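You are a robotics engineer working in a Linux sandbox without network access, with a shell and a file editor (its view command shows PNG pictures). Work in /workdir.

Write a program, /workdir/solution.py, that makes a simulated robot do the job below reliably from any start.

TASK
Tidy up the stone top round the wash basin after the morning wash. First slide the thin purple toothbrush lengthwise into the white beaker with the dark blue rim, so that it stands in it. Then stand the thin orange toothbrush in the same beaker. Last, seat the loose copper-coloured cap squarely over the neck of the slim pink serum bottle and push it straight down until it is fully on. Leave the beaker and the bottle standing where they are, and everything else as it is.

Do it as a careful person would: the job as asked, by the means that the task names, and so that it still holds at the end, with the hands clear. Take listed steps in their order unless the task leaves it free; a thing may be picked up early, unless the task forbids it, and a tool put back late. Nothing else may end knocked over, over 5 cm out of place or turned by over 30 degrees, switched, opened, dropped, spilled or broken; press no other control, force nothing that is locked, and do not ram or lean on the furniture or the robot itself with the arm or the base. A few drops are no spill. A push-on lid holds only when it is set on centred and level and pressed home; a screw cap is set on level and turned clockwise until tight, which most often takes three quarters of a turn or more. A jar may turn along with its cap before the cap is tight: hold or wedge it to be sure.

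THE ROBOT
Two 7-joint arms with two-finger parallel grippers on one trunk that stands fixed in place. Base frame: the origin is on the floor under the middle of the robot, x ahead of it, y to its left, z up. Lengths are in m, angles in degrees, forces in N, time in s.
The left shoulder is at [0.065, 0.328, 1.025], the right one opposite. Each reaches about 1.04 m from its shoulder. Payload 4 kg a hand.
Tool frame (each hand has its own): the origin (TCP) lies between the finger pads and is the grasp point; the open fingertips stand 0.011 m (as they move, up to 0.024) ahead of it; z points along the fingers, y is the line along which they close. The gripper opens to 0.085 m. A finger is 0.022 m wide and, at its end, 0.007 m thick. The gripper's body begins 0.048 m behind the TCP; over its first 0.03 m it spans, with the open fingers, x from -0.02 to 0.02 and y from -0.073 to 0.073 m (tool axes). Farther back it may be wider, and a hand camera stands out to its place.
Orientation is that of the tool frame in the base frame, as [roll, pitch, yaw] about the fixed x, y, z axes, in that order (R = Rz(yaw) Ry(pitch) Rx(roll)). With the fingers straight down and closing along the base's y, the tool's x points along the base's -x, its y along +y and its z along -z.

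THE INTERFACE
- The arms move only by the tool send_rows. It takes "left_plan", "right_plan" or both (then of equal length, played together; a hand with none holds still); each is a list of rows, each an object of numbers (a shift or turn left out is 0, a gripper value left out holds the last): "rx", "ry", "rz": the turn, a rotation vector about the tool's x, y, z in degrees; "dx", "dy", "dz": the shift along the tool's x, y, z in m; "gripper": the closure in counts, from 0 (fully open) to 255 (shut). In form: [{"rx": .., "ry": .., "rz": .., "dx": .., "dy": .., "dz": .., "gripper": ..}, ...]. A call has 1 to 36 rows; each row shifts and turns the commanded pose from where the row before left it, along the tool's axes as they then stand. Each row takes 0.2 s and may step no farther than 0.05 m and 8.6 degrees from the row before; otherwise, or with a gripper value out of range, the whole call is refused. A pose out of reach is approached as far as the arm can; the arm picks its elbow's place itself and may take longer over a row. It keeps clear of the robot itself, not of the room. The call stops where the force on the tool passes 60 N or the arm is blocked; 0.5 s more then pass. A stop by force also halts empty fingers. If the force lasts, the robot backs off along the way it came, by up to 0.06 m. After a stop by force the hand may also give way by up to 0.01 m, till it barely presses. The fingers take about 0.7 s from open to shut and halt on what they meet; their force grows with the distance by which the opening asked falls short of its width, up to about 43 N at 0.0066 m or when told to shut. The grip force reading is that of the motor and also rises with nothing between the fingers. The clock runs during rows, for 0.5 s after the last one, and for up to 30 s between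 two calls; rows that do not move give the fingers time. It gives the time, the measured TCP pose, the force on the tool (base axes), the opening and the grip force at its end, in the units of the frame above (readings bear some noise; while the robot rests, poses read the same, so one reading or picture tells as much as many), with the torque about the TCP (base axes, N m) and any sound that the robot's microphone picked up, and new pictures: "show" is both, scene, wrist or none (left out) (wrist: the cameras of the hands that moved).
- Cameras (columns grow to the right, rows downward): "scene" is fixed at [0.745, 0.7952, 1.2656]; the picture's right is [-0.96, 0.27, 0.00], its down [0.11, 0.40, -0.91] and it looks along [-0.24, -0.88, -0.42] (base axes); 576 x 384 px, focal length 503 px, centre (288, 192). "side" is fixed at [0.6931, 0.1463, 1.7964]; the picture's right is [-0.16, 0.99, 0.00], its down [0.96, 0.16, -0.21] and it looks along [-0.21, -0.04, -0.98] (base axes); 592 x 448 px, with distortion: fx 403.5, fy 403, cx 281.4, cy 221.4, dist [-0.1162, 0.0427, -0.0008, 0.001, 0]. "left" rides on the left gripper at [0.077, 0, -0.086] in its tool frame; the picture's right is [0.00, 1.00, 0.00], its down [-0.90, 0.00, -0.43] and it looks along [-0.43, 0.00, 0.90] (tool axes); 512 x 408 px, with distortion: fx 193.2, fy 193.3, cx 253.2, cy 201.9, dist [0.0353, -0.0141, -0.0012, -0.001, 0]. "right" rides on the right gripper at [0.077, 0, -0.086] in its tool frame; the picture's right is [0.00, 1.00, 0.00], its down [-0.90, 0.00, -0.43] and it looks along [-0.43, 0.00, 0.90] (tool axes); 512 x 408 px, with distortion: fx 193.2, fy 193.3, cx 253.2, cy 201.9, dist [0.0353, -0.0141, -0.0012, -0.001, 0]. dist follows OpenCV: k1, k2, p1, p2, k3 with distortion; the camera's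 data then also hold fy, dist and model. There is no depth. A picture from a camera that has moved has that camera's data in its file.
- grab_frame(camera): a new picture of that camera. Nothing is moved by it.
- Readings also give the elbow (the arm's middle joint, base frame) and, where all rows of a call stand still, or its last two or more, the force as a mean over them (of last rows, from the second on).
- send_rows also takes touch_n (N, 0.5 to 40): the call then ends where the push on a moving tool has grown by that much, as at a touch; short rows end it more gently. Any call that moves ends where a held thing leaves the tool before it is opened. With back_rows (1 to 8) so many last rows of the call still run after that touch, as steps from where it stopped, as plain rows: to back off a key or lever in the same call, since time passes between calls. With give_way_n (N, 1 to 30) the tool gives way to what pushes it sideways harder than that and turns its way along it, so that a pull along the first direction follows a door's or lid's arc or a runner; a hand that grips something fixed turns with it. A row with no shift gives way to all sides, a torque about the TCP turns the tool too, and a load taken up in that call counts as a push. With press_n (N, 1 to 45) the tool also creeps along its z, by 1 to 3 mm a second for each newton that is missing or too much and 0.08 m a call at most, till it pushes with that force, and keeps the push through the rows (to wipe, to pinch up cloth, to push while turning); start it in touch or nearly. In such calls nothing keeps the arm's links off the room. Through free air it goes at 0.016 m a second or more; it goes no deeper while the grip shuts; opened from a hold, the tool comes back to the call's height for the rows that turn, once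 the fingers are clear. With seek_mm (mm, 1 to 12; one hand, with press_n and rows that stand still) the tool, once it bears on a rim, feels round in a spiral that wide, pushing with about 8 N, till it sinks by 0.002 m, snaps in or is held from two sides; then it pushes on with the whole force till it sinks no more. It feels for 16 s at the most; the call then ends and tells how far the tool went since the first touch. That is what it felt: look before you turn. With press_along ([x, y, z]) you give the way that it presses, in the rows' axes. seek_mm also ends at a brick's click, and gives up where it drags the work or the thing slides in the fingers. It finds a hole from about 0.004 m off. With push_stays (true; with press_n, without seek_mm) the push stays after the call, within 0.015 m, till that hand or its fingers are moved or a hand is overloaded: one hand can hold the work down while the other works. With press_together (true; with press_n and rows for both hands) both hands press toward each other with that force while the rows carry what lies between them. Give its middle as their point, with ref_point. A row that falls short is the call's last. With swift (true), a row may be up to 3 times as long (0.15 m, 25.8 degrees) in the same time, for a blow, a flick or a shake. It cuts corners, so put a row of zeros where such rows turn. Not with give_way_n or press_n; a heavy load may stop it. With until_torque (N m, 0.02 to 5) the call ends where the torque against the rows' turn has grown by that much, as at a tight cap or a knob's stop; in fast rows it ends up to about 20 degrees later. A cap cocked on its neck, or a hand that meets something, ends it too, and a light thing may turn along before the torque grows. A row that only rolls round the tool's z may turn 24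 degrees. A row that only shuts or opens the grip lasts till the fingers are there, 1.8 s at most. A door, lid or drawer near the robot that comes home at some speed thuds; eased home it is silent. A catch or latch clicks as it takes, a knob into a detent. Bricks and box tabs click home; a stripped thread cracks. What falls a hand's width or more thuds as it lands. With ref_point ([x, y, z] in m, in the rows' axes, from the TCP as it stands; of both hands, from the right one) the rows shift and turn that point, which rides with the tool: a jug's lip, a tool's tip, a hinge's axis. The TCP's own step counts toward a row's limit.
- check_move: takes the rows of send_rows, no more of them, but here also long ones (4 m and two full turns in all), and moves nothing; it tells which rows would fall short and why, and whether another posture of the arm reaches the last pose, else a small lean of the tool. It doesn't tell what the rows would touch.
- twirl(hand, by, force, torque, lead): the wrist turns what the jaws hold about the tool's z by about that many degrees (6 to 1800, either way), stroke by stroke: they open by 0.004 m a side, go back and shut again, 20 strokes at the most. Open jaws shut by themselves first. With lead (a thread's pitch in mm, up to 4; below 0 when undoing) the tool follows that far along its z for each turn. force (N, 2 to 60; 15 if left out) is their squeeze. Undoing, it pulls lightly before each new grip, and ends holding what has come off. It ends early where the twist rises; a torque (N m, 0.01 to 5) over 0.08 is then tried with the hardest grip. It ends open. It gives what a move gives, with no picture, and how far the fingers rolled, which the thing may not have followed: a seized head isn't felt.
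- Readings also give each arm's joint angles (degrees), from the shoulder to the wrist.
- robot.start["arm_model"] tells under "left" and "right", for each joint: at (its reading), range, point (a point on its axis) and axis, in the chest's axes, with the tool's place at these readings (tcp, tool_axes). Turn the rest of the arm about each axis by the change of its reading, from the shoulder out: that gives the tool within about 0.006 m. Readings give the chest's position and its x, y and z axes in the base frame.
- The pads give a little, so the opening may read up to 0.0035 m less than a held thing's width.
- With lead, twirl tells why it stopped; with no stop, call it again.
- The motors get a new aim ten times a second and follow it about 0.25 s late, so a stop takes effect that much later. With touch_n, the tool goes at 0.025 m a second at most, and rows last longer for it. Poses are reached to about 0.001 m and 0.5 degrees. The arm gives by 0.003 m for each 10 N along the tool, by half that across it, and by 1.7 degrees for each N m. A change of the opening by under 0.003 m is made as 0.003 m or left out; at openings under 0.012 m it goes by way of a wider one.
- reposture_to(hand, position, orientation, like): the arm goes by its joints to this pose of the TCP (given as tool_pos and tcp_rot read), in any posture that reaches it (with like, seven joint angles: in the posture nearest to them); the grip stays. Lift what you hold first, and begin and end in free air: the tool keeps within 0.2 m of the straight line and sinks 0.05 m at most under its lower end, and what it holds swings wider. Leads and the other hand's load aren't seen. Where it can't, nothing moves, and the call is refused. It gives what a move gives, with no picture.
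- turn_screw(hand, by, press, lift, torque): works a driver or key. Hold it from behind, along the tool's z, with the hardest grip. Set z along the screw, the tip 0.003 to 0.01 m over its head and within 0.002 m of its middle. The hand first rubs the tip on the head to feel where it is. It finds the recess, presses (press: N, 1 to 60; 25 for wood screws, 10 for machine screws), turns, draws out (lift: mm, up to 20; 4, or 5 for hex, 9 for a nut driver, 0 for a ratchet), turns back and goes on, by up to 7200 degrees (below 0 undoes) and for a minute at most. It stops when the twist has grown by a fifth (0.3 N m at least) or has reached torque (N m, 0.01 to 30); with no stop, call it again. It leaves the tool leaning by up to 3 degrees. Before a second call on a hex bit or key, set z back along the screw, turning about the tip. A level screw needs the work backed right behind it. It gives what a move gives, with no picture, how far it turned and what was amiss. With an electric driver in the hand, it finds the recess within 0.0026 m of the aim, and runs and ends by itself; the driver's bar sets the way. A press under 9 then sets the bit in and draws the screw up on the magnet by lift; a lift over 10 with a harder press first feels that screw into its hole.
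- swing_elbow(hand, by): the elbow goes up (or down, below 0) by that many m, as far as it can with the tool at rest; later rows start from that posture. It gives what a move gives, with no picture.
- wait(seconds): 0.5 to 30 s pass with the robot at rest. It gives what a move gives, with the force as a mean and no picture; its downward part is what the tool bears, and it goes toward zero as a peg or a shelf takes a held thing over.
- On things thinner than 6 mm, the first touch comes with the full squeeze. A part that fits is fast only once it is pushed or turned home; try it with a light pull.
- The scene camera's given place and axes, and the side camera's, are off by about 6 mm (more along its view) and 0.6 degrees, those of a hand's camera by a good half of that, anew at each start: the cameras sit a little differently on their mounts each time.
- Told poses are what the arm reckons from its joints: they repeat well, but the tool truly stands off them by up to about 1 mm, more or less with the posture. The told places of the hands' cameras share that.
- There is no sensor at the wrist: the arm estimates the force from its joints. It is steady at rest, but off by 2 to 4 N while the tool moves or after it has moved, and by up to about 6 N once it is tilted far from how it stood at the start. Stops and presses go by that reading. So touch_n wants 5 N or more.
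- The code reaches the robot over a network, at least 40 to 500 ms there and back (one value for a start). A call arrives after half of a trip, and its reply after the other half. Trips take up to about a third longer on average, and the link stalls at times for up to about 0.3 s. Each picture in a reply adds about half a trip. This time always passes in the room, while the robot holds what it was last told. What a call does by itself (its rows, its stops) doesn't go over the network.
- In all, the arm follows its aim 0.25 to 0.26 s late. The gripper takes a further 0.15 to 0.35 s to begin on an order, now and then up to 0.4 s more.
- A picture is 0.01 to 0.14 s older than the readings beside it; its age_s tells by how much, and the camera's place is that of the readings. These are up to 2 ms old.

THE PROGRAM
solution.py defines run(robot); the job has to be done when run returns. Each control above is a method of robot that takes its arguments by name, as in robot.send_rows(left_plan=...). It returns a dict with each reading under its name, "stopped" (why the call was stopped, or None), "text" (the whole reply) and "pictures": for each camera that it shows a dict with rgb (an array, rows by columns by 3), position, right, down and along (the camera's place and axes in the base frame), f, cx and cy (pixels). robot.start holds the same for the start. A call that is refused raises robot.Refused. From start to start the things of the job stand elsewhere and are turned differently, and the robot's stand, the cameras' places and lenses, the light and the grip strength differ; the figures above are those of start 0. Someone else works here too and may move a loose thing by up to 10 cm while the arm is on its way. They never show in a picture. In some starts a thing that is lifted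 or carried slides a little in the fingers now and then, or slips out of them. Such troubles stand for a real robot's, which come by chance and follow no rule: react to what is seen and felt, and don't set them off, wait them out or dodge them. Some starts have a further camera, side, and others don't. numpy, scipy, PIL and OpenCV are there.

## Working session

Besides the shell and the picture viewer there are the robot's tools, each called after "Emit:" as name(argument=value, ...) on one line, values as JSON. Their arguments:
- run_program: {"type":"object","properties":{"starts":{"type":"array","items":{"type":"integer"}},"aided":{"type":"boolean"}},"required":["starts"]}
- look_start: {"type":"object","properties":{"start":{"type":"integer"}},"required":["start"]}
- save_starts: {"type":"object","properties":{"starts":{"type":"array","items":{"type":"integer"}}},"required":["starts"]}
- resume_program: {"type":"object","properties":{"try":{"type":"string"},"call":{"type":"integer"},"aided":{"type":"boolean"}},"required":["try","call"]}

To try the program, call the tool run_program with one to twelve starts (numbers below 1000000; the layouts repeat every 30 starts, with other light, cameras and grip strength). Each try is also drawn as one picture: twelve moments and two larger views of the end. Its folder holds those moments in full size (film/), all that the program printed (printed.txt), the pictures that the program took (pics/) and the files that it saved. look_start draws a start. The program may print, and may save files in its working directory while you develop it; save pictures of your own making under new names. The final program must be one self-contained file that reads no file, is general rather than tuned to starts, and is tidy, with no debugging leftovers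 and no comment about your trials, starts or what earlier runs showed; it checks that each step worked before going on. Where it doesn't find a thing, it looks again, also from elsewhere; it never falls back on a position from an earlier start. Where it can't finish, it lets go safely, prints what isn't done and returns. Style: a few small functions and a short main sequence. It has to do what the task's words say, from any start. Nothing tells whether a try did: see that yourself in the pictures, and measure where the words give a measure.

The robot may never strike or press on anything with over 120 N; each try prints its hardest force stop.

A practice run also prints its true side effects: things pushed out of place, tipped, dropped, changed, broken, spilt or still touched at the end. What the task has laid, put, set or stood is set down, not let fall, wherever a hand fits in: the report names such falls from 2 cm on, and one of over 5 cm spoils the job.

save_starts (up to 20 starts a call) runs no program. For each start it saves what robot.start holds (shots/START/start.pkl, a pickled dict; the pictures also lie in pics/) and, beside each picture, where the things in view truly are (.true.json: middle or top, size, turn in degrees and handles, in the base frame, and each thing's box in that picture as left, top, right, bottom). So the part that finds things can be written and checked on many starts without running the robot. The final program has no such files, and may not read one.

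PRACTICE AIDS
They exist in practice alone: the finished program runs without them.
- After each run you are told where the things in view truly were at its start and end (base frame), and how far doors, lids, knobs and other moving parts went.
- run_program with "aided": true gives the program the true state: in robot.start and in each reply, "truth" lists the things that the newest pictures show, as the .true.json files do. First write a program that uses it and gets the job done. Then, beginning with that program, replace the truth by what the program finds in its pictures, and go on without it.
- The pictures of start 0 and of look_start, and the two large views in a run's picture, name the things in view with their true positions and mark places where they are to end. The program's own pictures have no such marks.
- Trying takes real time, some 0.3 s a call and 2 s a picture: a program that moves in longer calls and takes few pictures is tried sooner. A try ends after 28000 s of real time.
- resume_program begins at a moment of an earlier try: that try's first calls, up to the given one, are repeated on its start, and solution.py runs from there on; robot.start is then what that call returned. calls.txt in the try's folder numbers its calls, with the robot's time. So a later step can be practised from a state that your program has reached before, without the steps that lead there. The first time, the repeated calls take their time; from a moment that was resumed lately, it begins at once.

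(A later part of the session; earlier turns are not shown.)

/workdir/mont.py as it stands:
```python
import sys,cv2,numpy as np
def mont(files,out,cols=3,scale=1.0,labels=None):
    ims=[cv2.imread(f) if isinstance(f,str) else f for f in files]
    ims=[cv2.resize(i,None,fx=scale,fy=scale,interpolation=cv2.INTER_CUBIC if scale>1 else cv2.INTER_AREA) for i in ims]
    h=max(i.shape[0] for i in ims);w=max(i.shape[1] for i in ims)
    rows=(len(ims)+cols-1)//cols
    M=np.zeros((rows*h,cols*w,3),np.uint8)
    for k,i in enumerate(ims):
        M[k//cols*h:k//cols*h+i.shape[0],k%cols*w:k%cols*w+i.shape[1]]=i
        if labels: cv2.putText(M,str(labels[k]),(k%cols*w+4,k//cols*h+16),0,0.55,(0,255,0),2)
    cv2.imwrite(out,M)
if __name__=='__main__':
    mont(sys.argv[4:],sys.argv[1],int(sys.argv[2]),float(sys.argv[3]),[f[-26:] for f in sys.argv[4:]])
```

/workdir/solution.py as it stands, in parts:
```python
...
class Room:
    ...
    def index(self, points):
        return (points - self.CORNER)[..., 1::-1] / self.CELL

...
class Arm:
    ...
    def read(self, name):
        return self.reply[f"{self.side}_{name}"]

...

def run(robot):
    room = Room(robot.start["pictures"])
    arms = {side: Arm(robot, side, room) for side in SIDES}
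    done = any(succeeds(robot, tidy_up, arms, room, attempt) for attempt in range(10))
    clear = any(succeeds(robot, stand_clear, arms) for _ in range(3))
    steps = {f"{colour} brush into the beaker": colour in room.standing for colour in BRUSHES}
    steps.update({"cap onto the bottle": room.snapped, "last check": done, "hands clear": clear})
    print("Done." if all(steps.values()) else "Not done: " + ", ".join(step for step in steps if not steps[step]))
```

View /workdir/tmp/a.png

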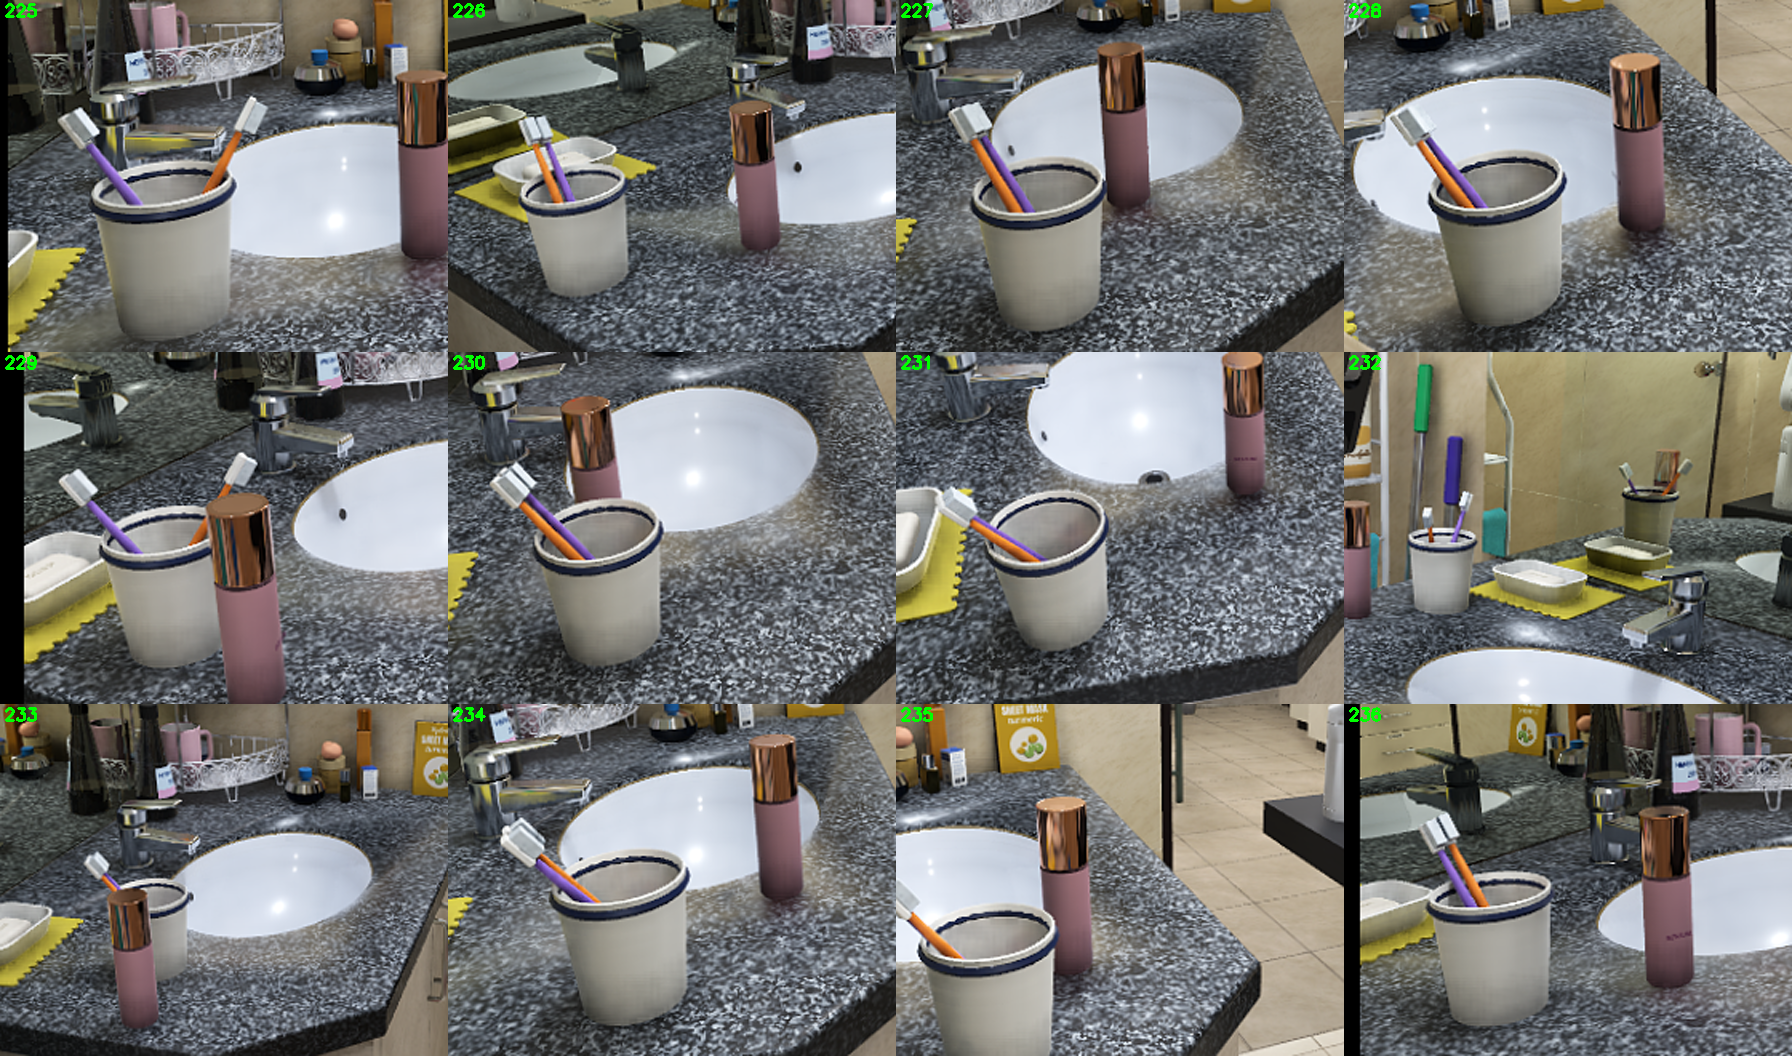

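Emit:
run_program(starts=[237,238,239,240,241,242,243,244,245,246,247,248])

```text
start 237: the program ran to its end; ended at 243 s after 103 calls; force stops 0; side effects: none; picture: runs/042_start237/film.png
truly, at the start (base frame, m): toothbrush middle [0.569, -0.032, 0.812], turned 69.0 degrees; white beaker top [0.793, 0.156, 0.808], turned -154.0 degrees; toothbrush middle [0.558, -0.466, 0.812], turned -101.0 degrees; serum bottle middle [0.67, 0.096, 0.871], turned -90.0 degrees; serum cap middle [0.69, 0.196, 0.831], turned -90.0 degrees
truly, at the end (base frame, m): toothbrush middle [0.811, 0.157, 0.887], turned 12.0 degrees; white beaker top [0.794, 0.156, 0.808], turned -154.0 degrees; toothbrush middle [0.81, 0.174, 0.888], turned 15.0 degrees; serum bottle middle [0.672, 0.096, 0.871], turned -90.0 degrees
truly, parts that move: switch box cover turns from 0 (shut) to 120 (open) degrees: -0 at the start, -0 to -0 on the way, -0 at the end; basin tap lever turns from 0 (shut) to 25 (open) degrees: -0 at the start, -0 to -0 on the way, -0 at the end
Done.

start 238: the program ran to its end; ended at 202 s after 86 calls; force stops 0; side effects: none; picture: runs/042_start238/film.png
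truly, at the start (base frame, m): toothbrush middle [0.58, -0.011, 0.812], turned 81.0 degrees; white beaker top [0.804, 0.198, 0.808], turned 139.0 degrees; toothbrush middle [0.551, -0.315, 0.812], turned 62.0 degrees; serum bottle middle [0.706, 0.319, 0.871], turned -60.0 degrees; serum cap middle [0.69, 0.205, 0.831], turned -90.0 degrees
truly, at the end (base frame, m): toothbrush middle [0.822, 0.196, 0.887], turned -24.0 degrees; white beaker top [0.804, 0.198, 0.808], turned 139.0 degrees; toothbrush middle [0.818, 0.18, 0.885], turned -25.0 degrees; serum bottle middle [0.706, 0.319, 0.871], turned -60.0 degrees
truly, parts that move: switch box cover turns from 0 (shut) to 120 (open) degrees: -0 at the start, -0 to -0 on the way, -0 at the end; basin tap lever turns from 0 (shut) to 25 (open) degrees: -0 at the start, -0 to -0 on the way, -0 at the end
Done.

start 239: the program ran to its end; ended at 246 s after 98 calls; force stops 0; side effects: none; picture: runs/042_start239/film.png
truly, at the start (base frame, m): toothbrush middle [0.53, -0.057, 0.812], turned -97.0 degrees; white beaker top [0.897, 0.238, 0.808], turned -176.0 degrees; toothbrush middle [0.501, -0.331, 0.812], turned -90.0 degrees; serum bottle middle [0.71, 0.101, 0.871], turned 78.0 degrees; serum cap middle [0.69, 0.213, 0.831], turned -90.0 degrees
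truly, at the end (base frame, m): toothbrush middle [0.918, 0.244, 0.887], turned 22.0 degrees; white beaker top [0.9, 0.241, 0.808], turned -177.0 degrees; toothbrush middle [0.877, 0.238, 0.883], turned -156.0 degrees; serum bottle middle [0.709, 0.1, 0.871], turned 78.0 degrees
truly, parts that move: switch box cover turns from 0 (shut) to 120 (open) degrees: -0 at the start, -0 to -0 on the way, -0 at the end; vanity left door turns from 0 (shut) to 100 (open) degrees: 0 at the start, 0 to 0 on the way, 0 at the end; basin tap lever turns from 0 (shut) to 25 (open) degrees: -0 at the start, -0 to -0 on the way, -0 at the end
Done.

start 240: the program ran to its end; ended at 244 s after 98 calls; force stops 0; side effects: none; picture: runs/042_start240/film.png
truly, at the start (base frame, m): toothbrush middle [0.625, 0.152, 0.812], turned -2.0 degrees; white beaker top [0.801, 0.227, 0.808], turned -81.0 degrees; toothbrush middle [0.509, -0.111, 0.812], turned -96.0 degrees; serum bottle middle [0.678, 0.222, 0.871], turned -158.0 degrees; serum cap middle [0.651, 0.3, 0.831], turned -90.0 degrees; toothbrush beaker middle [0.801, 0.227, 0.857], turned -81.0 degrees
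truly, at the end (base frame, m): toothbrush middle [0.813, 0.213, 0.887], turned -33.0 degrees; white beaker top [0.801, 0.227, 0.808], turned -81.0 degrees; toothbrush middle [0.819, 0.223, 0.888], turned -31.0 degrees; serum bottle middle [0.678, 0.222, 0.871], turned -159.0 degrees; serum cap middle [0.678, 0.222, 0.937], turned -82.0 degrees
truly, parts that move: basin tap lever turns from 0 (shut) to 25 (open) degrees: -0 at the start, -0 to -0 on the way, -0 at the end; vanity left door turns from 0 (shut) to 100 (open) degrees: 0 at the start, 0 to 0 on the way, 0 at the end; shampoo pump slides from 0 (shut) to 14 (open) mm: -0 at the start, -0 to -0 on the way, -0 at the end; vanity right door turns from 0 (shut) to 84 (open) degrees: 0 at the start, 0 to 0 on the way, 0 at the end
Done.

start 241: the program ran to its end; ended at 333 s after 143 calls; force stops 0; side effects: none; picture: runs/042_start241/film.png
truly, at the start (base frame, m): toothbrush middle [0.54, -0.014, 0.812], turned -58.0 degrees; white beaker top [0.788, 0.286, 0.808], turned -64.0 degrees; toothbrush middle [0.597, -0.382, 0.812], turned -84.0 degrees; serum bottle middle [0.758, 0.125, 0.871], turned 165.0 degrees; serum cap middle [0.667, 0.25, 0.831], turned -90.0 degrees
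truly, at the end (base frame, m): toothbrush middle [0.806, 0.287, 0.887], turned 11.0 degrees; white beaker top [0.787, 0.286, 0.808], turned -66.0 degrees; toothbrush middle [0.804, 0.297, 0.888], turned 11.0 degrees; serum bottle middle [0.759, 0.123, 0.871], turned 166.0 degrees
truly, parts that move: switch box cover turns from 0 (shut) to 120 (open) degrees: -0 at the start, -0 to -0 on the way, -0 at the end; basin tap lever turns from 0 (shut) to 25 (open) degrees: -0 at the start, -0 to -0 on the way, -0 at the end; vanity left door turns from 0 (shut) to 100 (open) degrees: 0 at the start, 0 to 0 on the way, 0 at the end
Setback: it slipped out of the fingers
Setback: it slipped out of the fingers
Done.

start 242: the program ran to its end; ended at 199 s after 87 calls; force stops 0; side effects: none; picture: runs/042_start242/film.png
truly, at the start (base frame, m): toothbrush middle [0.452, 0.435, 0.812], turned -47.0 degrees; white beaker top [0.493, 0.784, 0.808], turned 165.0 degrees; toothbrush middle [0.561, 0.274, 0.812], turned 133.0 degrees; serum bottle middle [0.417, 0.607, 0.871], turned -23.0 degrees; serum cap middle [0.368, 0.678, 0.831], turned -45.0 degrees; toothbrush beaker middle [0.493, 0.784, 0.857], turned 165.0 degrees
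truly, at the end (base frame, m): toothbrush middle [0.506, 0.794, 0.887], turned 44.0 degrees; white beaker top [0.493, 0.782, 0.808], turned 173.0 degrees; toothbrush middle [0.497, 0.811, 0.894], turned 28.0 degrees; serum bottle middle [0.417, 0.607, 0.871], turned -23.0 degrees; serum cap middle [0.417, 0.607, 0.937], turned -5.0 degrees
truly, parts that move: switch box cover turns from 0 (shut) to 120 (open) degrees: -0 at the start, -0 to -0 on the way, -0 at the end; basin tap lever turns from 0 (shut) to 25 (open) degrees: -0 at the start, -0 to -0 on the way, -0 at the end; vanity left door turns from 0 (shut) to 100 (open) degrees: 0 at the start, 0 to 0 on the way, 0 at the end
Done.

start 243: the program ran to its end; ended at 223 s after 87 calls; force stops 0; side effects: none; picture: runs/042_start243/film.png
truly, at the start (base frame, m): toothbrush middle [0.568, -0.03, 0.812], turned -63.0 degrees; white beaker top [0.672, 0.182, 0.808], turned -134.0 degrees; toothbrush middle [0.526, -0.289, 0.812], turned -113.0 degrees; serum bottle middle [0.834, 0.144, 0.871], turned -85.0 degrees; toothbrush beaker middle [0.672, 0.182, 0.857], turned -134.0 degrees; serum cap middle [0.69, 0.284, 0.831], turned -90.0 degrees
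truly, at the end (base frame, m): toothbrush middle [0.681, 0.165, 0.887], turned -55.0 degrees; white beaker top [0.673, 0.181, 0.808], turned -134.0 degrees; toothbrush middle [0.651, 0.191, 0.887], turned -180.0 degrees; serum bottle middle [0.834, 0.144, 0.871], turned -87.0 degrees
truly, parts that move: switch box cover turns from 0 (shut) to 120 (open) degrees: -0 at the start, -0 to -0 on the way, -0 at the end; basin tap lever turns from 0 (shut) to 25 (open) degrees: -0 at the start, -0 to -0 on the way, -0 at the end; vanity left door turns from 0 (shut) to 100 (open) degrees: 0 at the start, 0 to 0 on the way, 0 at the end; vanity right door turns from 0 (shut) to 84 (open) degrees: 0 at the start, 0 to 0 on the way, 0 at the end
Done.

start 244: the program ran to its end; ended at 457 s after 210 calls; force stops 0; side effects: none; picture: runs/042_start244/film.png
truly, at the start (base frame, m): toothbrush middle [0.535, 0.054, 0.812], turned 83.0 degrees; white beaker top [0.848, 0.203, 0.808], turned 121.0 degrees; toothbrush middle [0.621, -0.503, 0.812], turned -98.0 degrees; serum bottle middle [0.708, 0.234, 0.871], turned 72.0 degrees; serum cap middle [0.69, 0.17, 0.831], turned -90.0 degrees
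truly, at the end (base frame, m): toothbrush middle [0.866, 0.206, 0.887], turned 31.0 degrees; white beaker top [0.848, 0.203, 0.808], turned 121.0 degrees; toothbrush middle [0.862, 0.217, 0.885], turned 34.0 degrees; serum bottle middle [0.707, 0.234, 0.871], turned 72.0 degrees
truly, parts that move: switch box cover turns from 0 (shut) to 120 (open) degrees: -0 at the start, -0 to -0 on the way, -0 at the end; basin tap lever turns from 0 (shut) to 25 (open) degrees: -0 at the start, -0 to -0 on the way, -0 at the end
Setback: orange: no longer in view
Setback: the cap does not find the neck
Done.

start 245: the program ran to its end; ended at 193 s after 83 calls; force stops 0; side effects: none; picture: runs/042_start245/film.png
truly, at the start (base frame, m): toothbrush middle [0.363, 0.437, 0.812], turned 124.0 degrees; white beaker top [0.47, 0.732, 0.808], turned -48.0 degrees; toothbrush middle [0.711, 0.076, 0.812], turned -49.0 degrees; serum bottle middle [0.505, 0.564, 0.871], turned -103.0 degrees; serum cap middle [0.424, 0.623, 0.831], turned -45.0 degrees; toothbrush beaker middle [0.47, 0.732, 0.857], turned -48.0 degrees
truly, at the end (base frame, m): toothbrush middle [0.487, 0.735, 0.887], turned 16.0 degrees; white beaker top [0.47, 0.732, 0.808], turned -50.0 degrees; toothbrush middle [0.485, 0.745, 0.888], turned 17.0 degrees; serum bottle middle [0.505, 0.565, 0.871], turned -104.0 degrees; serum cap middle [0.505, 0.565, 0.937], turned -46.0 degrees
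truly, parts that move: vanity left door turns from 0 (shut) to 100 (open) degrees: 0 at the start, 0 to 0 on the way, 0 at the end; basin tap lever turns from 0 (shut) to 25 (open) degrees: -0 at the start, -0 to -0 on the way, -0 at the end; shampoo pump slides from 0 (shut) to 14 (open) mm: -0 at the start, -0 to -0 on the way, -0 at the end; cream cleaner bottle lid turns from 0 (shut) to 150 (open) degrees: -0 at the start, -0 to -0 on the way, -0 at the end
Done.

start 246: the program ran to its end; ended at 284 s after 116 calls; force stops 0; side effects: none; picture: runs/042_start246/film.png
truly, at the start (base frame, m): toothbrush middle [0.563, 0.057, 0.812], turned 60.0 degrees; white beaker top [0.871, 0.114, 0.808], turned 86.0 degrees; toothbrush middle [0.593, -0.414, 0.812], turned -23.0 degrees; serum bottle middle [0.668, 0.259, 0.871], turned -32.0 degrees; serum cap middle [0.69, 0.171, 0.831], turned -90.0 degrees
truly, at the end (base frame, m): toothbrush middle [0.888, 0.115, 0.887], turned 9.0 degrees; white beaker top [0.871, 0.114, 0.808], turned 86.0 degrees; toothbrush middle [0.89, 0.127, 0.887], turned 13.0 degrees; serum bottle middle [0.668, 0.259, 0.871], turned -32.0 degrees; serum cap middle [0.668, 0.259, 0.937], turned -144.0 degrees
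truly, parts that move: switch box cover turns from 0 (shut) to 120 (open) degrees: -0 at the start, -0 to -0 on the way, -0 at the end; basin tap lever turns from 0 (shut) to 25 (open) degrees: -0 at the start, -0 to -0 on the way, -0 at the end; shampoo pump slides from 0 (shut) to 14 (open) mm: -0 at the start, -0 to -0 on the way, -0 at the end
Setback: it slipped out of the fingers
Done.

start 247: the program ran to its end; ended at 249 s after 97 calls; force stops 0; side effects: none; picture: runs/042_start247/film.png
truly, at the start (base frame, m): toothbrush middle [0.571, -0.052, 0.812], turned -104.0 degrees; white beaker top [0.858, 0.201, 0.808], turned -167.0 degrees; toothbrush middle [0.518, -0.348, 0.812], turned -79.0 degrees; serum bottle middle [0.863, 0.044, 0.871], turned 161.0 degrees; serum cap middle [0.666, 0.2, 0.831], turned -90.0 degrees; switch box cover middle [0.685, -0.653, 1.219], turned to -0.0 degrees (shut 0.0, open 120.0); face mask sachet middle [0.572, -0.677, 0.878], turned -180.0 degrees; face mask sachet middle [0.575, -0.687, 0.879], turned -180.0 degrees; small perfume cap middle [0.752, -0.592, 0.858], turned -70.0 degrees; hair oil cap middle [0.732, -0.673, 0.954], turned -80.0 degrees; face towel middle [0.675, -0.554, 1.428], its own corners [[0.567, -0.642, 1.338], [0.788, -0.48, 1.352], [0.778, -0.475, 1.303], [0.567, -0.635, 1.317]], 9% lying open; eye drop box middle [0.71, -0.627, 0.835], turned -65.0 degrees
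truly, at the end (base frame, m): toothbrush middle [0.877, 0.21, 0.887], turned 35.0 degrees; white beaker top [0.861, 0.204, 0.808], turned -167.0 degrees; toothbrush middle [0.838, 0.198, 0.883], turned -149.0 degrees; serum bottle middle [0.863, 0.044, 0.871], turned 161.0 degrees
truly, parts that move: switch box cover turns from 0 (shut) to 120 (open) degrees: -0 at the start, -0 to -0 on the way, -0 at the end; basin tap lever turns from 0 (shut) to 25 (open) degrees: -0 at the start, -0 to -0 on the way, -0 at the end; vanity left door turns from 0 (shut) to 100 (open) degrees: 0 at the start, 0 to 0 on the way, 0 at the end
Done.

start 248: the program ran to its end; ended at 195 s after 86 calls; force stops 0; side effects: none; picture: runs/042_start248/film.png
truly, at the start (base frame, m): toothbrush middle [0.533, -0.122, 0.812], turned -104.0 degrees; white beaker top [0.791, 0.161, 0.808], turned -164.0 degrees; toothbrush middle [0.623, -0.351, 0.812], turned -8.0 degrees; serum bottle middle [0.717, 0.35, 0.871], turned 141.0 degrees; serum cap middle [0.69, 0.252, 0.831], turned -90.0 degrees
truly, at the end (base frame, m): toothbrush middle [0.809, 0.165, 0.887], turned 20.0 degrees; white beaker top [0.791, 0.161, 0.808], turned -164.0 degrees; toothbrush middle [0.805, 0.175, 0.888], turned 21.0 degrees; serum bottle middle [0.716, 0.349, 0.871], turned 141.0 degrees
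truly, parts that move: switch box cover turns from 0 (shut) to 120 (open) degrees: -0 at the start, -0 to -0 on the way, -0 at the end; vanity left door turns from 0 (shut) to 100 (open) degrees: 0 at the start, 0 to 0 on the way, 0 at the end; vanity right door turns from 0 (shut) to 84 (open) degrees: 0 at the start, 0 to 0 on the way, 0 at the end; basin tap lever turns from 0 (shut) to 25 (open) degrees: -0 at the start, -0 to -0 on the way, -0 at the end
Done.
```

```bash
cd /workdir && ls runs/042_start242/pics/*.png | sed 's/.*\///' | tr '\n' ' '; echo; ls runs/042_start244/pics/*.png | sed 's/.*\///' | tr '\n' ' '; echo; sed -n 85,210p runs/042_start244/calls.txt | awk '{printf "%s:%s:%s ",$1,$2,substr($4,1,2)} END{print ""}'; tail -1 runs/042_start242/calls.txt; python3 - <<'E'
import glob,cv2
from mont import mont
fs=sorted(glob.glob('runs/042_start242/pics/*.png'))[4:]
fs=[f for f in fs if 45<int(f.split('/')[-1][:3])]
mont(fs+[sorted(glob.glob('runs/042_start242/film/11*'))[0]],'tmp/a.png',4,0.75,[f.split('/')[-1] for f in fs]+['end'])
E
```

```text
000_left.png 000_right.png 000_scene.png 000_side.png 005_left.png 007_left.png 010_left.png 014_left.png 018_left.png 025_left.png 026_scene.png 031_scene.png 033_scene.png 040_scene.png 048_left.png 052_left.png 055_left.png 061_left.png 062_scene.png 067_scene.png 070_scene.png 076_scene.png 083_left.png 086_left.png 090_left.png 095_left.png 106_left.png 108_left.png 
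000_left.png 000_right.png 000_scene.png 000_side.png 007_right.png 010_right.png 014_right.png 020_left.png 023_left.png 029_left.png 030_scene.png 034_scene.png 041_scene.png 047_left.png 053_right.png 056_right.png 059_right.png 061_right.png 064_right.png 066_right.png 069_right.png 071_right.png 075_left.png 081_right.png 085_right.png 090_right.png 091_scene.png 097_scene.png 099_scene.png 105_scene.png 112_right.png 117_left.png 120_left.png 126_left.png 201_right.png 204_right.png 206_right.png 208_right.png 210_right.png 216_left.png 218_left.png 223_left.png 226_left.png 229_left.png 233_left.png 243_left.png 245_left.png 
85:198.8:se 86:201.4:se 87:206.1:re 88:208.2:se 89:208.3:gr 90:216.1:se 91:217.3:se 92:222.8:se 93:222.9:gr 94:224.8:se 95:227.2:se 96:227.3:gr 97:229.4:se 98:231.3:se 99:235.9:se 100:237.9:sw 101:238.0:gr 102:241.1:se 103:243.2:se 104:245.0:se 105:246.2:se 106:247.4:se 107:249.6:se 108:251.1:se 109:252.4:se 110:253.6:se 111:255.7:se 112:257.2:se 113:258.5:se 114:259.9:se 115:262.1:se 116:263.8:se 117:265.0:se 118:266.5:se 119:268.5:se 120:270.2:se 121:271.4:se 122:272.7:se 123:274.8:se 124:276.6:se 125:277.8:se 126:279.1:se 127:281.1:se 128:282.7:se 129:284.0:se 130:285.2:se 131:287.6:se 132:289.0:se 133:290.3:se 134:291.6:se 135:293.9:se 136:295.6:se 137:296.8:se 138:298.2:se 139:300.6:se 140:302.3:se 141:303.5:se 142:304.8:se 143:307.1:se 144:308.7:se 145:309.9:se 146:311.6:se 147:313.9:se 148:315.6:se 149:317.1:se 150:318.3:se 151:320.6:se 152:322.3:se 153:323.5:se 154:324.9:se 155:327.2:se 156:328.9:se 157:330.3:se 158:331.5:se 159:333.8:se 160:335.3:se 161:336.5:se 162:341.4:se 163:342.8:se 164:345.5:se 165:346.9:se 166:348.5:se 167:354.0:se 168:357.3:se 169:357.5:gr 170:360.9:se 171:361.0:gr 172:364.5:se 173:364.6:gr 174:367.2:se 175:367.3:gr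 176:369.7:se 177:369.8:gr 178:382.6:se 179:383.9:se 180:392.1:re 181:395.0:se 182:395.1:gr 183:397.7:se 184:397.8:gr 185:402.0:se 186:407.8:re 187:409.8:se 188:409.9:gr 189:412.1:se 190:415.2:se 191:415.3:gr 192:417.0:se 193:419.4:se 194:419.5:gr 195:421.7:se 196:423.4:se 197:426.8:se 198:426.9:gr 199:429.8:se 200:435.1:se 201:436.8:se 202:438.9:se 203:440.9:se 204:442.8:se 205:445.2:se 206:447.7:se 207:447.8:gr 208:450.2:se 209:450.4:gr 210:457.2:se 
87 198.5 s send_rows
```

View /workdir/tmp/a.png

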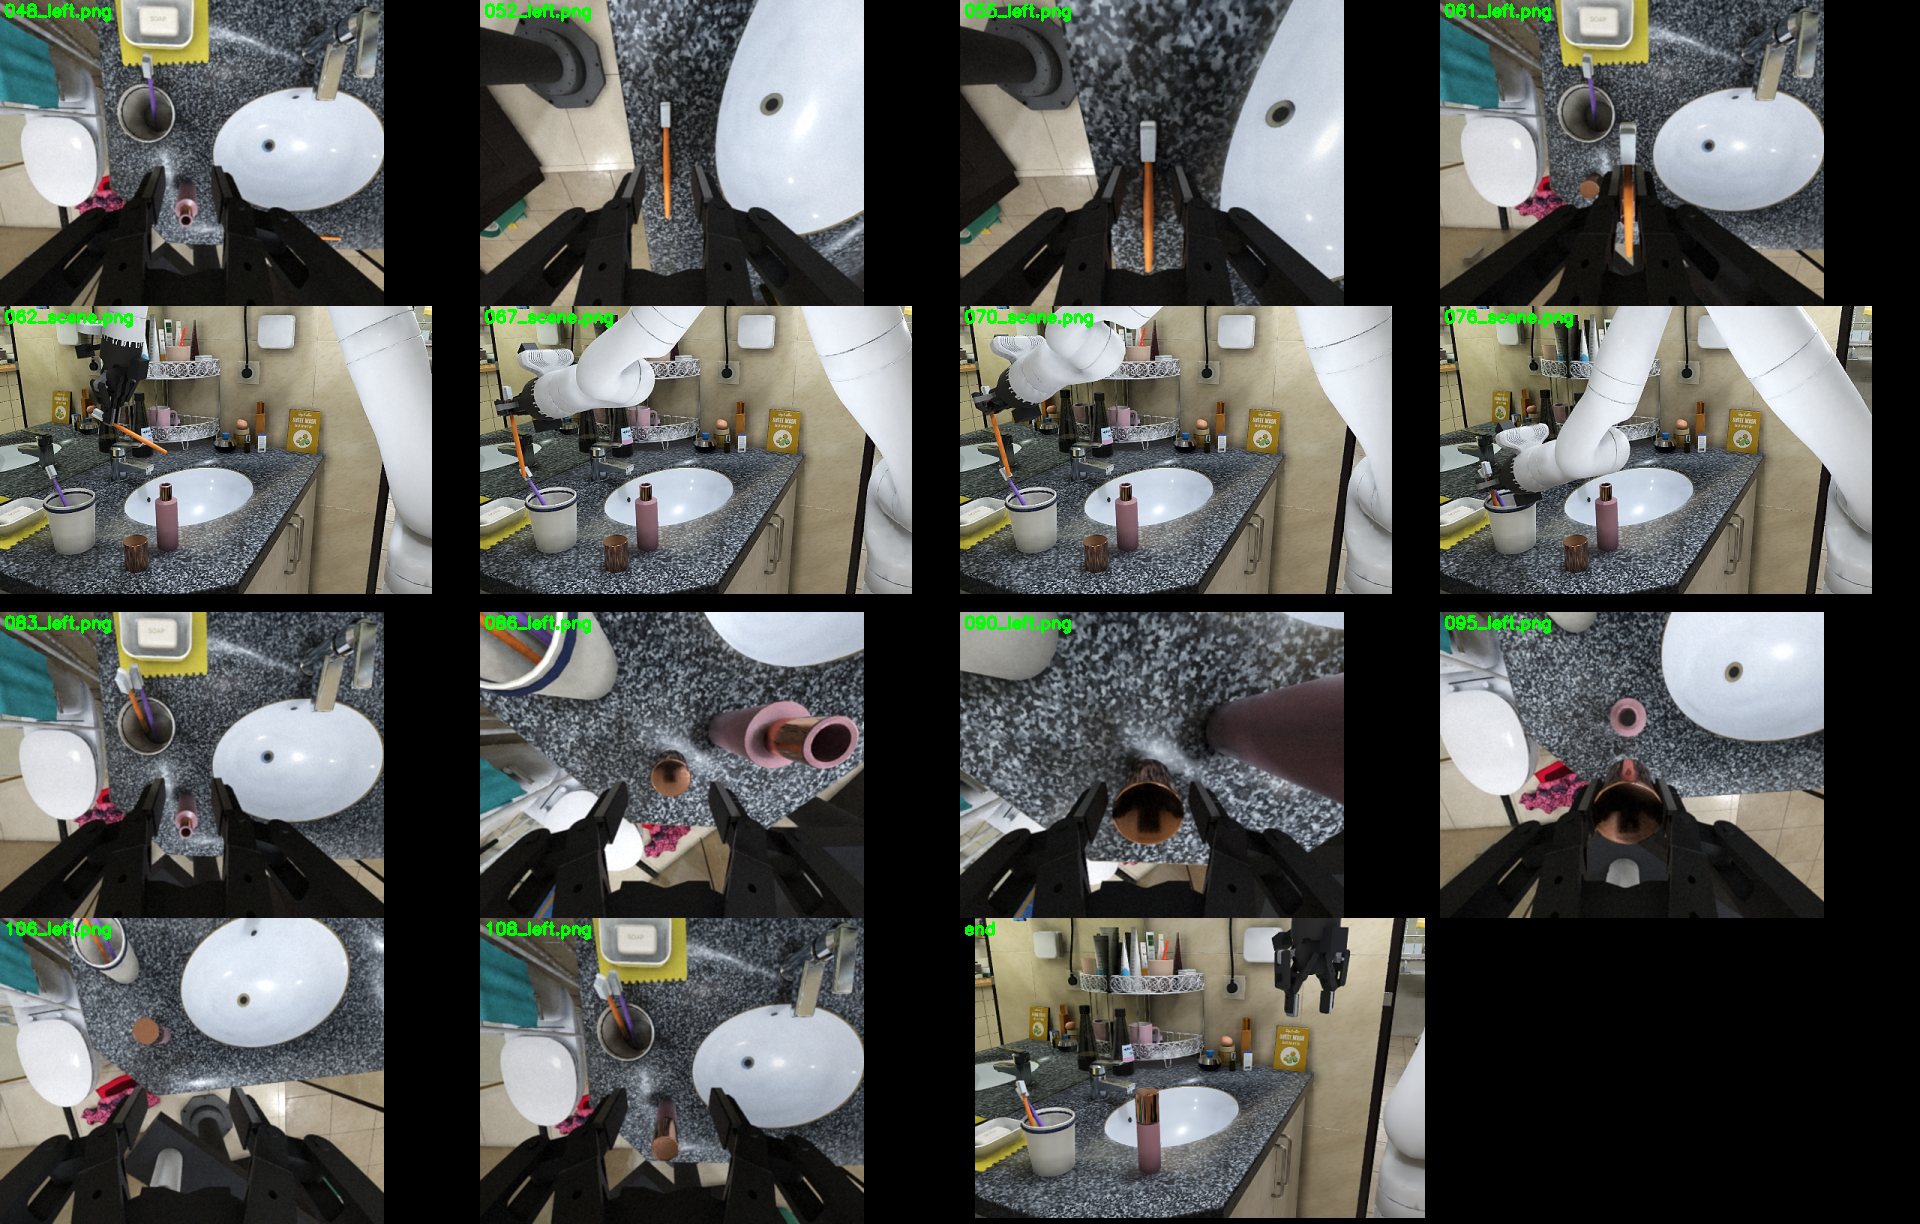

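```bash
cd /workdir && python3 - <<'E'
import glob,cv2
from mont import mont
n='117 120 126 223 226 229 233 243'.split()
mont([f'runs/042_start244/pics/{k}_left.png' for k in n],'tmp/a.png',4,0.9,n)
E
python3 - <<'E'
src=open('/workdir/tmp/solution_final_040.py').read()
src=src[:src.index('def run(robot):')]+'''
def run(robot):
    s=robot.start
    print(s['stopped'],[s['left_'+k] for k in('tool_pos','tcp_rot','contact_force','opening','joint angles')])
    for cam in('left','scene'):
        r=robot.grab_frame(camera=cam)
        for t in r.get('truth',[]):
            if 'serum' in t['name']: print(t)
'''
open('/workdir/solution.py','w').write(src)
E
```

```text
(no output)
```

View /workdir/tmp/a.png

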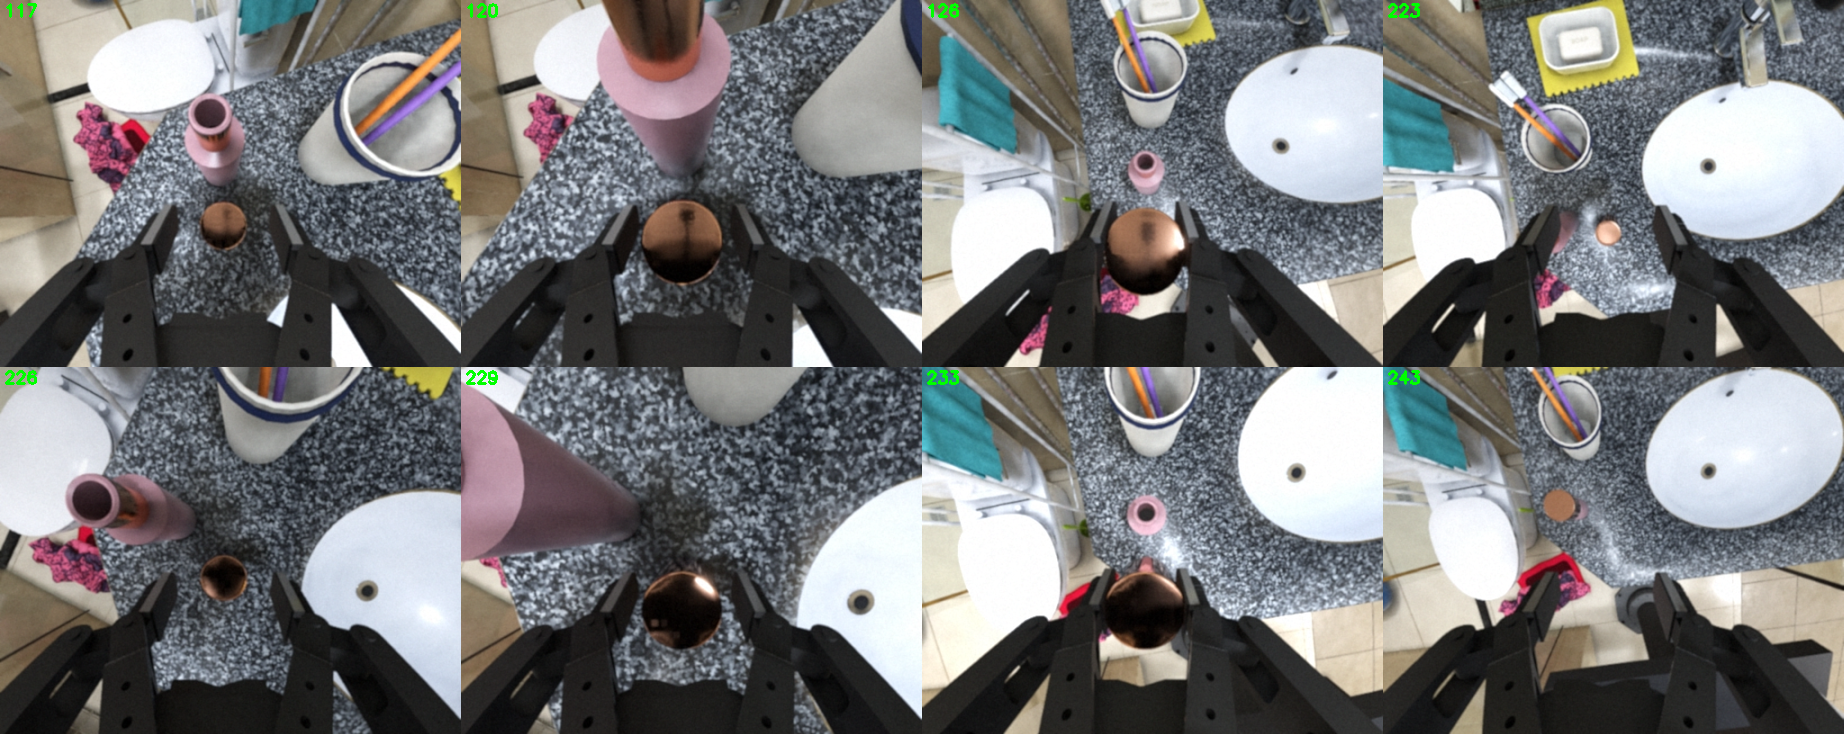

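Emit:
resume_program(try="042_start244", call=104, aided=true)

```text
start 244: the program ran to its end; ended at 245 s after 2 calls; force stops 0; side effects: pink serum/cap is still touched; picture: runs/043_start244/film.png
truly, at the start (base frame, m): toothbrush middle [0.535, 0.054, 0.812], turned 83.0 degrees; white beaker top [0.848, 0.203, 0.808], turned 121.0 degrees; toothbrush middle [0.621, -0.503, 0.812], turned -98.0 degrees; serum bottle middle [0.708, 0.234, 0.871], turned 72.0 degrees; serum cap middle [0.69, 0.17, 0.831], turned -90.0 degrees
truly, at the end (base frame, m): toothbrush middle [0.866, 0.206, 0.887], turned 31.0 degrees; white beaker top [0.848, 0.203, 0.808], turned 121.0 degrees; toothbrush middle [0.862, 0.217, 0.885], turned 34.0 degrees; serum bottle middle [0.708, 0.234, 0.871], turned 72.0 degrees; serum cap middle [0.695, 0.236, 0.969], turned -163.0 degrees; toothbrush beaker middle [0.848, 0.203, 0.857], turned 121.0 degrees; soap bar middle [1.033, 0.149, 0.824], turned -90.0 degrees; soap dish middle [1.033, 0.149, 0.825], turned -90.0 degrees; silicone soap mat middle [1.045, 0.145, 0.806], turned -86.0 degrees
truly, parts that move: switch box cover turns from 0 (shut) to 120 (open) degrees: -0 at the start, -0 to -0 on the way, -0 at the end; vanity left door turns from 0 (shut) to 100 (open) degrees: 0 at the start, 0 to 0 on the way, 0 at the end; basin tap lever turns from 0 (shut) to 25 (open) degrees: -0 at the start, -0 to -0 on the way, -0 at the end
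stopped in row 5 (left hand): the force on the tool changed by as much as was asked; the commanded pose now lies on the row's line, as far along as the tool got [[0.7095, 0.2341, 0.9839], [-180.0, -35.1, -9.8], [0.0, 0.4, -0.9], 0.0428, [-1.3, 30.2, -14.0, 90.0, 14.4, 25.9, -9.8]]
{'name': 'serum bottle', 'centre': [0.708, 0.234, 0.872], 'size': [0.044, 0.044, 0.135], 'yaw': 72.0, 'tilt': 0, 'foot_top_z': [0.804, 0.939]}
{'name': 'serum cap', 'centre': [0.695, 0.236, 0.969], 'size': [0.044, 0.044, 0.055], 'yaw': -163.0, 'tilt': 7, 'foot_top_z': [0.938, 1.0]}
{'name': 'serum bottle', 'centre': [0.708, 0.234, 0.871], 'size': [0.044, 0.044, 0.135], 'yaw': 72.0, 'tilt': 0, 'foot_top_z': [0.804, 0.939]}
{'name': 'serum cap', 'centre': [0.695, 0.236, 0.969], 'size': [0.044, 0.044, 0.055], 'yaw': -163.0, 'tilt': 7, 'foot_top_z': [0.938, 1.0]}
```

Emit:
resume_program(try="042_start244", call=100, aided=true)

```text
start 244: the program ran to its end; ended at 238 s after 2 calls; force stops 0; side effects: pink serum/cap is still touched; picture: runs/044_start244/film.png
truly, at the start (base frame, m): toothbrush middle [0.535, 0.054, 0.812], turned 83.0 degrees; white beaker top [0.848, 0.203, 0.808], turned 121.0 degrees; toothbrush middle [0.621, -0.503, 0.812], turned -98.0 degrees; serum bottle middle [0.708, 0.234, 0.871], turned 72.0 degrees; serum cap middle [0.69, 0.17, 0.831], turned -90.0 degrees
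truly, at the end (base frame, m): toothbrush middle [0.866, 0.206, 0.887], turned 31.0 degrees; white beaker top [0.848, 0.203, 0.808], turned 121.0 degrees; toothbrush middle [0.862, 0.217, 0.885], turned 34.0 degrees; serum bottle middle [0.708, 0.234, 0.871], turned 72.0 degrees; serum cap middle [0.637, 0.245, 0.988], turned -164.0 degrees; toothbrush beaker middle [0.848, 0.203, 0.857], turned 121.0 degrees; soap bar middle [1.033, 0.149, 0.824], turned -90.0 degrees; soap dish middle [1.033, 0.149, 0.825], turned -90.0 degrees
truly, parts that move: switch box cover turns from 0 (shut) to 120 (open) degrees: -0 at the start, -0 to -0 on the way, -0 at the end; vanity left door turns from 0 (shut) to 100 (open) degrees: 0 at the start, 0 to 0 on the way, 0 at the end; basin tap lever turns from 0 (shut) to 25 (open) degrees: -0 at the start, -0 to -0 on the way, -0 at the end
None [[0.6456, 0.2437, 1.0027], [179.9, -35.1, -10.2], [1.6, 2.0, -1.6], 0.0428, [-5.0, 21.4, -16.8, 100.7, 12.8, 24.0, -8.6]]
{'name': 'serum bottle', 'centre': [0.708, 0.234, 0.871], 'size': [0.044, 0.044, 0.135], 'yaw': 72.0, 'tilt': 0, 'foot_top_z': [0.804, 0.939]}
{'name': 'serum cap', 'centre': [0.637, 0.245, 0.988], 'size': [0.044, 0.044, 0.055], 'yaw': -164.0, 'tilt': 5, 'foot_top_z': [0.958, 1.018]}
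{'name': 'serum bottle', 'centre': [0.708, 0.234, 0.871], 'size': [0.044, 0.044, 0.135], 'yaw': 72.0, 'tilt': 0, 'foot_top_z': [0.804, 0.939]}
{'name': 'serum cap', 'centre': [0.637, 0.245, 0.988], 'size': [0.044, 0.044, 0.055], 'yaw': -164.0, 'tilt': 5, 'foot_top_z': [0.958, 1.018]}
```

Emit:
resume_program(try="042_start244", call=95, aided=true)

```text
start 244: the program ran to its end; ended at 228 s after 2 calls; force stops 0; side effects: none; picture: runs/045_start244/film.png
truly, at the start (base frame, m): toothbrush middle [0.535, 0.054, 0.812], turned 83.0 degrees; white beaker top [0.848, 0.203, 0.808], turned 121.0 degrees; toothbrush middle [0.621, -0.503, 0.812], turned -98.0 degrees; serum bottle middle [0.708, 0.234, 0.871], turned 72.0 degrees; serum cap middle [0.69, 0.17, 0.831], turned -90.0 degrees
truly, at the end (base frame, m): toothbrush middle [0.866, 0.206, 0.887], turned 31.0 degrees; white beaker top [0.848, 0.203, 0.808], turned 121.0 degrees; toothbrush middle [0.862, 0.217, 0.885], turned 34.0 degrees; serum bottle middle [0.708, 0.234, 0.871], turned 72.0 degrees; serum cap middle [0.69, 0.17, 0.831], turned -90.0 degrees; toothbrush beaker middle [0.848, 0.203, 0.857], turned 121.0 degrees; soap bar middle [1.033, 0.149, 0.824], turned -90.0 degrees; soap dish middle [1.033, 0.149, 0.825], turned -90.0 degrees; silicone soap mat middle [1.045, 0.145, 0.806], turned -86.0 degrees; basin tap lever middle [0.989, -0.133, 0.9], turned to -0.0 degrees (shut 0.0, open 25.0)
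truly, parts that move: switch box cover turns from 0 (shut) to 120 (open) degrees: -0 at the start, -0 to -0 on the way, -0 at the end; vanity left door turns from 0 (shut) to 100 (open) degrees: 0 at the start, 0 to 0 on the way, 0 at the end; basin tap lever turns from 0 (shut) to 25 (open) degrees: -0 at the start, -0 to -0 on the way, -0 at the end
None [[0.6917, 0.1723, 0.847], [-179.9, -34.9, 70.4], [-0.7, 0.5, -1.9], 0.0648, [24.8, 62.4, -12.6, 51.5, 46.1, 80.1, -115.8]]
{'name': 'serum bottle', 'centre': [0.708, 0.234, 0.871], 'size': [0.044, 0.044, 0.135], 'yaw': 72.0, 'tilt': 0, 'foot_top_z': [0.804, 0.939]}
{'name': 'serum cap', 'centre': [0.69, 0.17, 0.831], 'size': [0.044, 0.044, 0.055], 'yaw': -90.0, 'tilt': 0, 'foot_top_z': [0.804, 0.859]}
{'name': 'serum bottle', 'centre': [0.708, 0.234, 0.871], 'size': [0.044, 0.044, 0.135], 'yaw': 72.0, 'tilt': 0, 'foot_top_z': [0.804, 0.939]}
{'name': 'serum cap', 'centre': [0.69, 0.17, 0.831], 'size': [0.044, 0.044, 0.055], 'yaw': -90.0, 'tilt': 0, 'foot_top_z': [0.804, 0.859]}
```

Emit:
resume_program(try="042_start244", call=97, aided=true)

```text
start 244: the program ran to its end; ended at 230 s after 2 calls; force stops 0; side effects: pink serum/cap is still touched; picture: runs/046_start244/film.png
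truly, at the start (base frame, m): toothbrush middle [0.535, 0.054, 0.812], turned 83.0 degrees; white beaker top [0.848, 0.203, 0.808], turned 121.0 degrees; toothbrush middle [0.621, -0.503, 0.812], turned -98.0 degrees; serum bottle middle [0.708, 0.234, 0.871], turned 72.0 degrees; serum cap middle [0.69, 0.17, 0.831], turned -90.0 degrees
truly, at the end (base frame, m): toothbrush middle [0.866, 0.206, 0.887], turned 31.0 degrees; white beaker top [0.848, 0.203, 0.808], turned 121.0 degrees; toothbrush middle [0.862, 0.217, 0.885], turned 34.0 degrees; serum bottle middle [0.708, 0.234, 0.871], turned 72.0 degrees; serum cap middle [0.691, 0.169, 0.832], turned -90.0 degrees; toothbrush beaker middle [0.848, 0.203, 0.857], turned 121.0 degrees; soap bar middle [1.033, 0.149, 0.824], turned -90.0 degrees; soap dish middle [1.033, 0.149, 0.825], turned -90.0 degrees; silicone soap mat middle [1.045, 0.145, 0.806], turned -86.0 degrees; basin tap lever middle [0.989, -0.133, 0.9], turned to -0.0 degrees (shut 0.0, open 25.0)
truly, parts that move: basin tap lever turns from 0 (shut) to 25 (open) degrees: -0 at the start, -0 to -0 on the way, -0 at the end
None [[0.6919, 0.1719, 0.8477], [179.3, -35.0, 70.8], [-0.6, 0.8, 1.4], 0.0436, [24.9, 62.0, -12.5, 52.3, 46.3, 79.4, -116.5]]
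{'name': 'serum bottle', 'centre': [0.708, 0.234, 0.871], 'size': [0.044, 0.044, 0.135], 'yaw': 72.0, 'tilt': 0, 'foot_top_z': [0.804, 0.939]}
{'name': 'serum cap', 'centre': [0.691, 0.17, 0.832], 'size': [0.044, 0.044, 0.055], 'yaw': -90.0, 'tilt': 0, 'foot_top_z': [0.804, 0.859]}
{'name': 'serum bottle', 'centre': [0.708, 0.234, 0.871], 'size': [0.044, 0.044, 0.135], 'yaw': 72.0, 'tilt': 0, 'foot_top_z': [0.804, 0.939]}
{'name': 'serum cap', 'centre': [0.691, 0.169, 0.832], 'size': [0.044, 0.044, 0.055], 'yaw': -90.0, 'tilt': 0, 'foot_top_z': [0.804, 0.859]}
```

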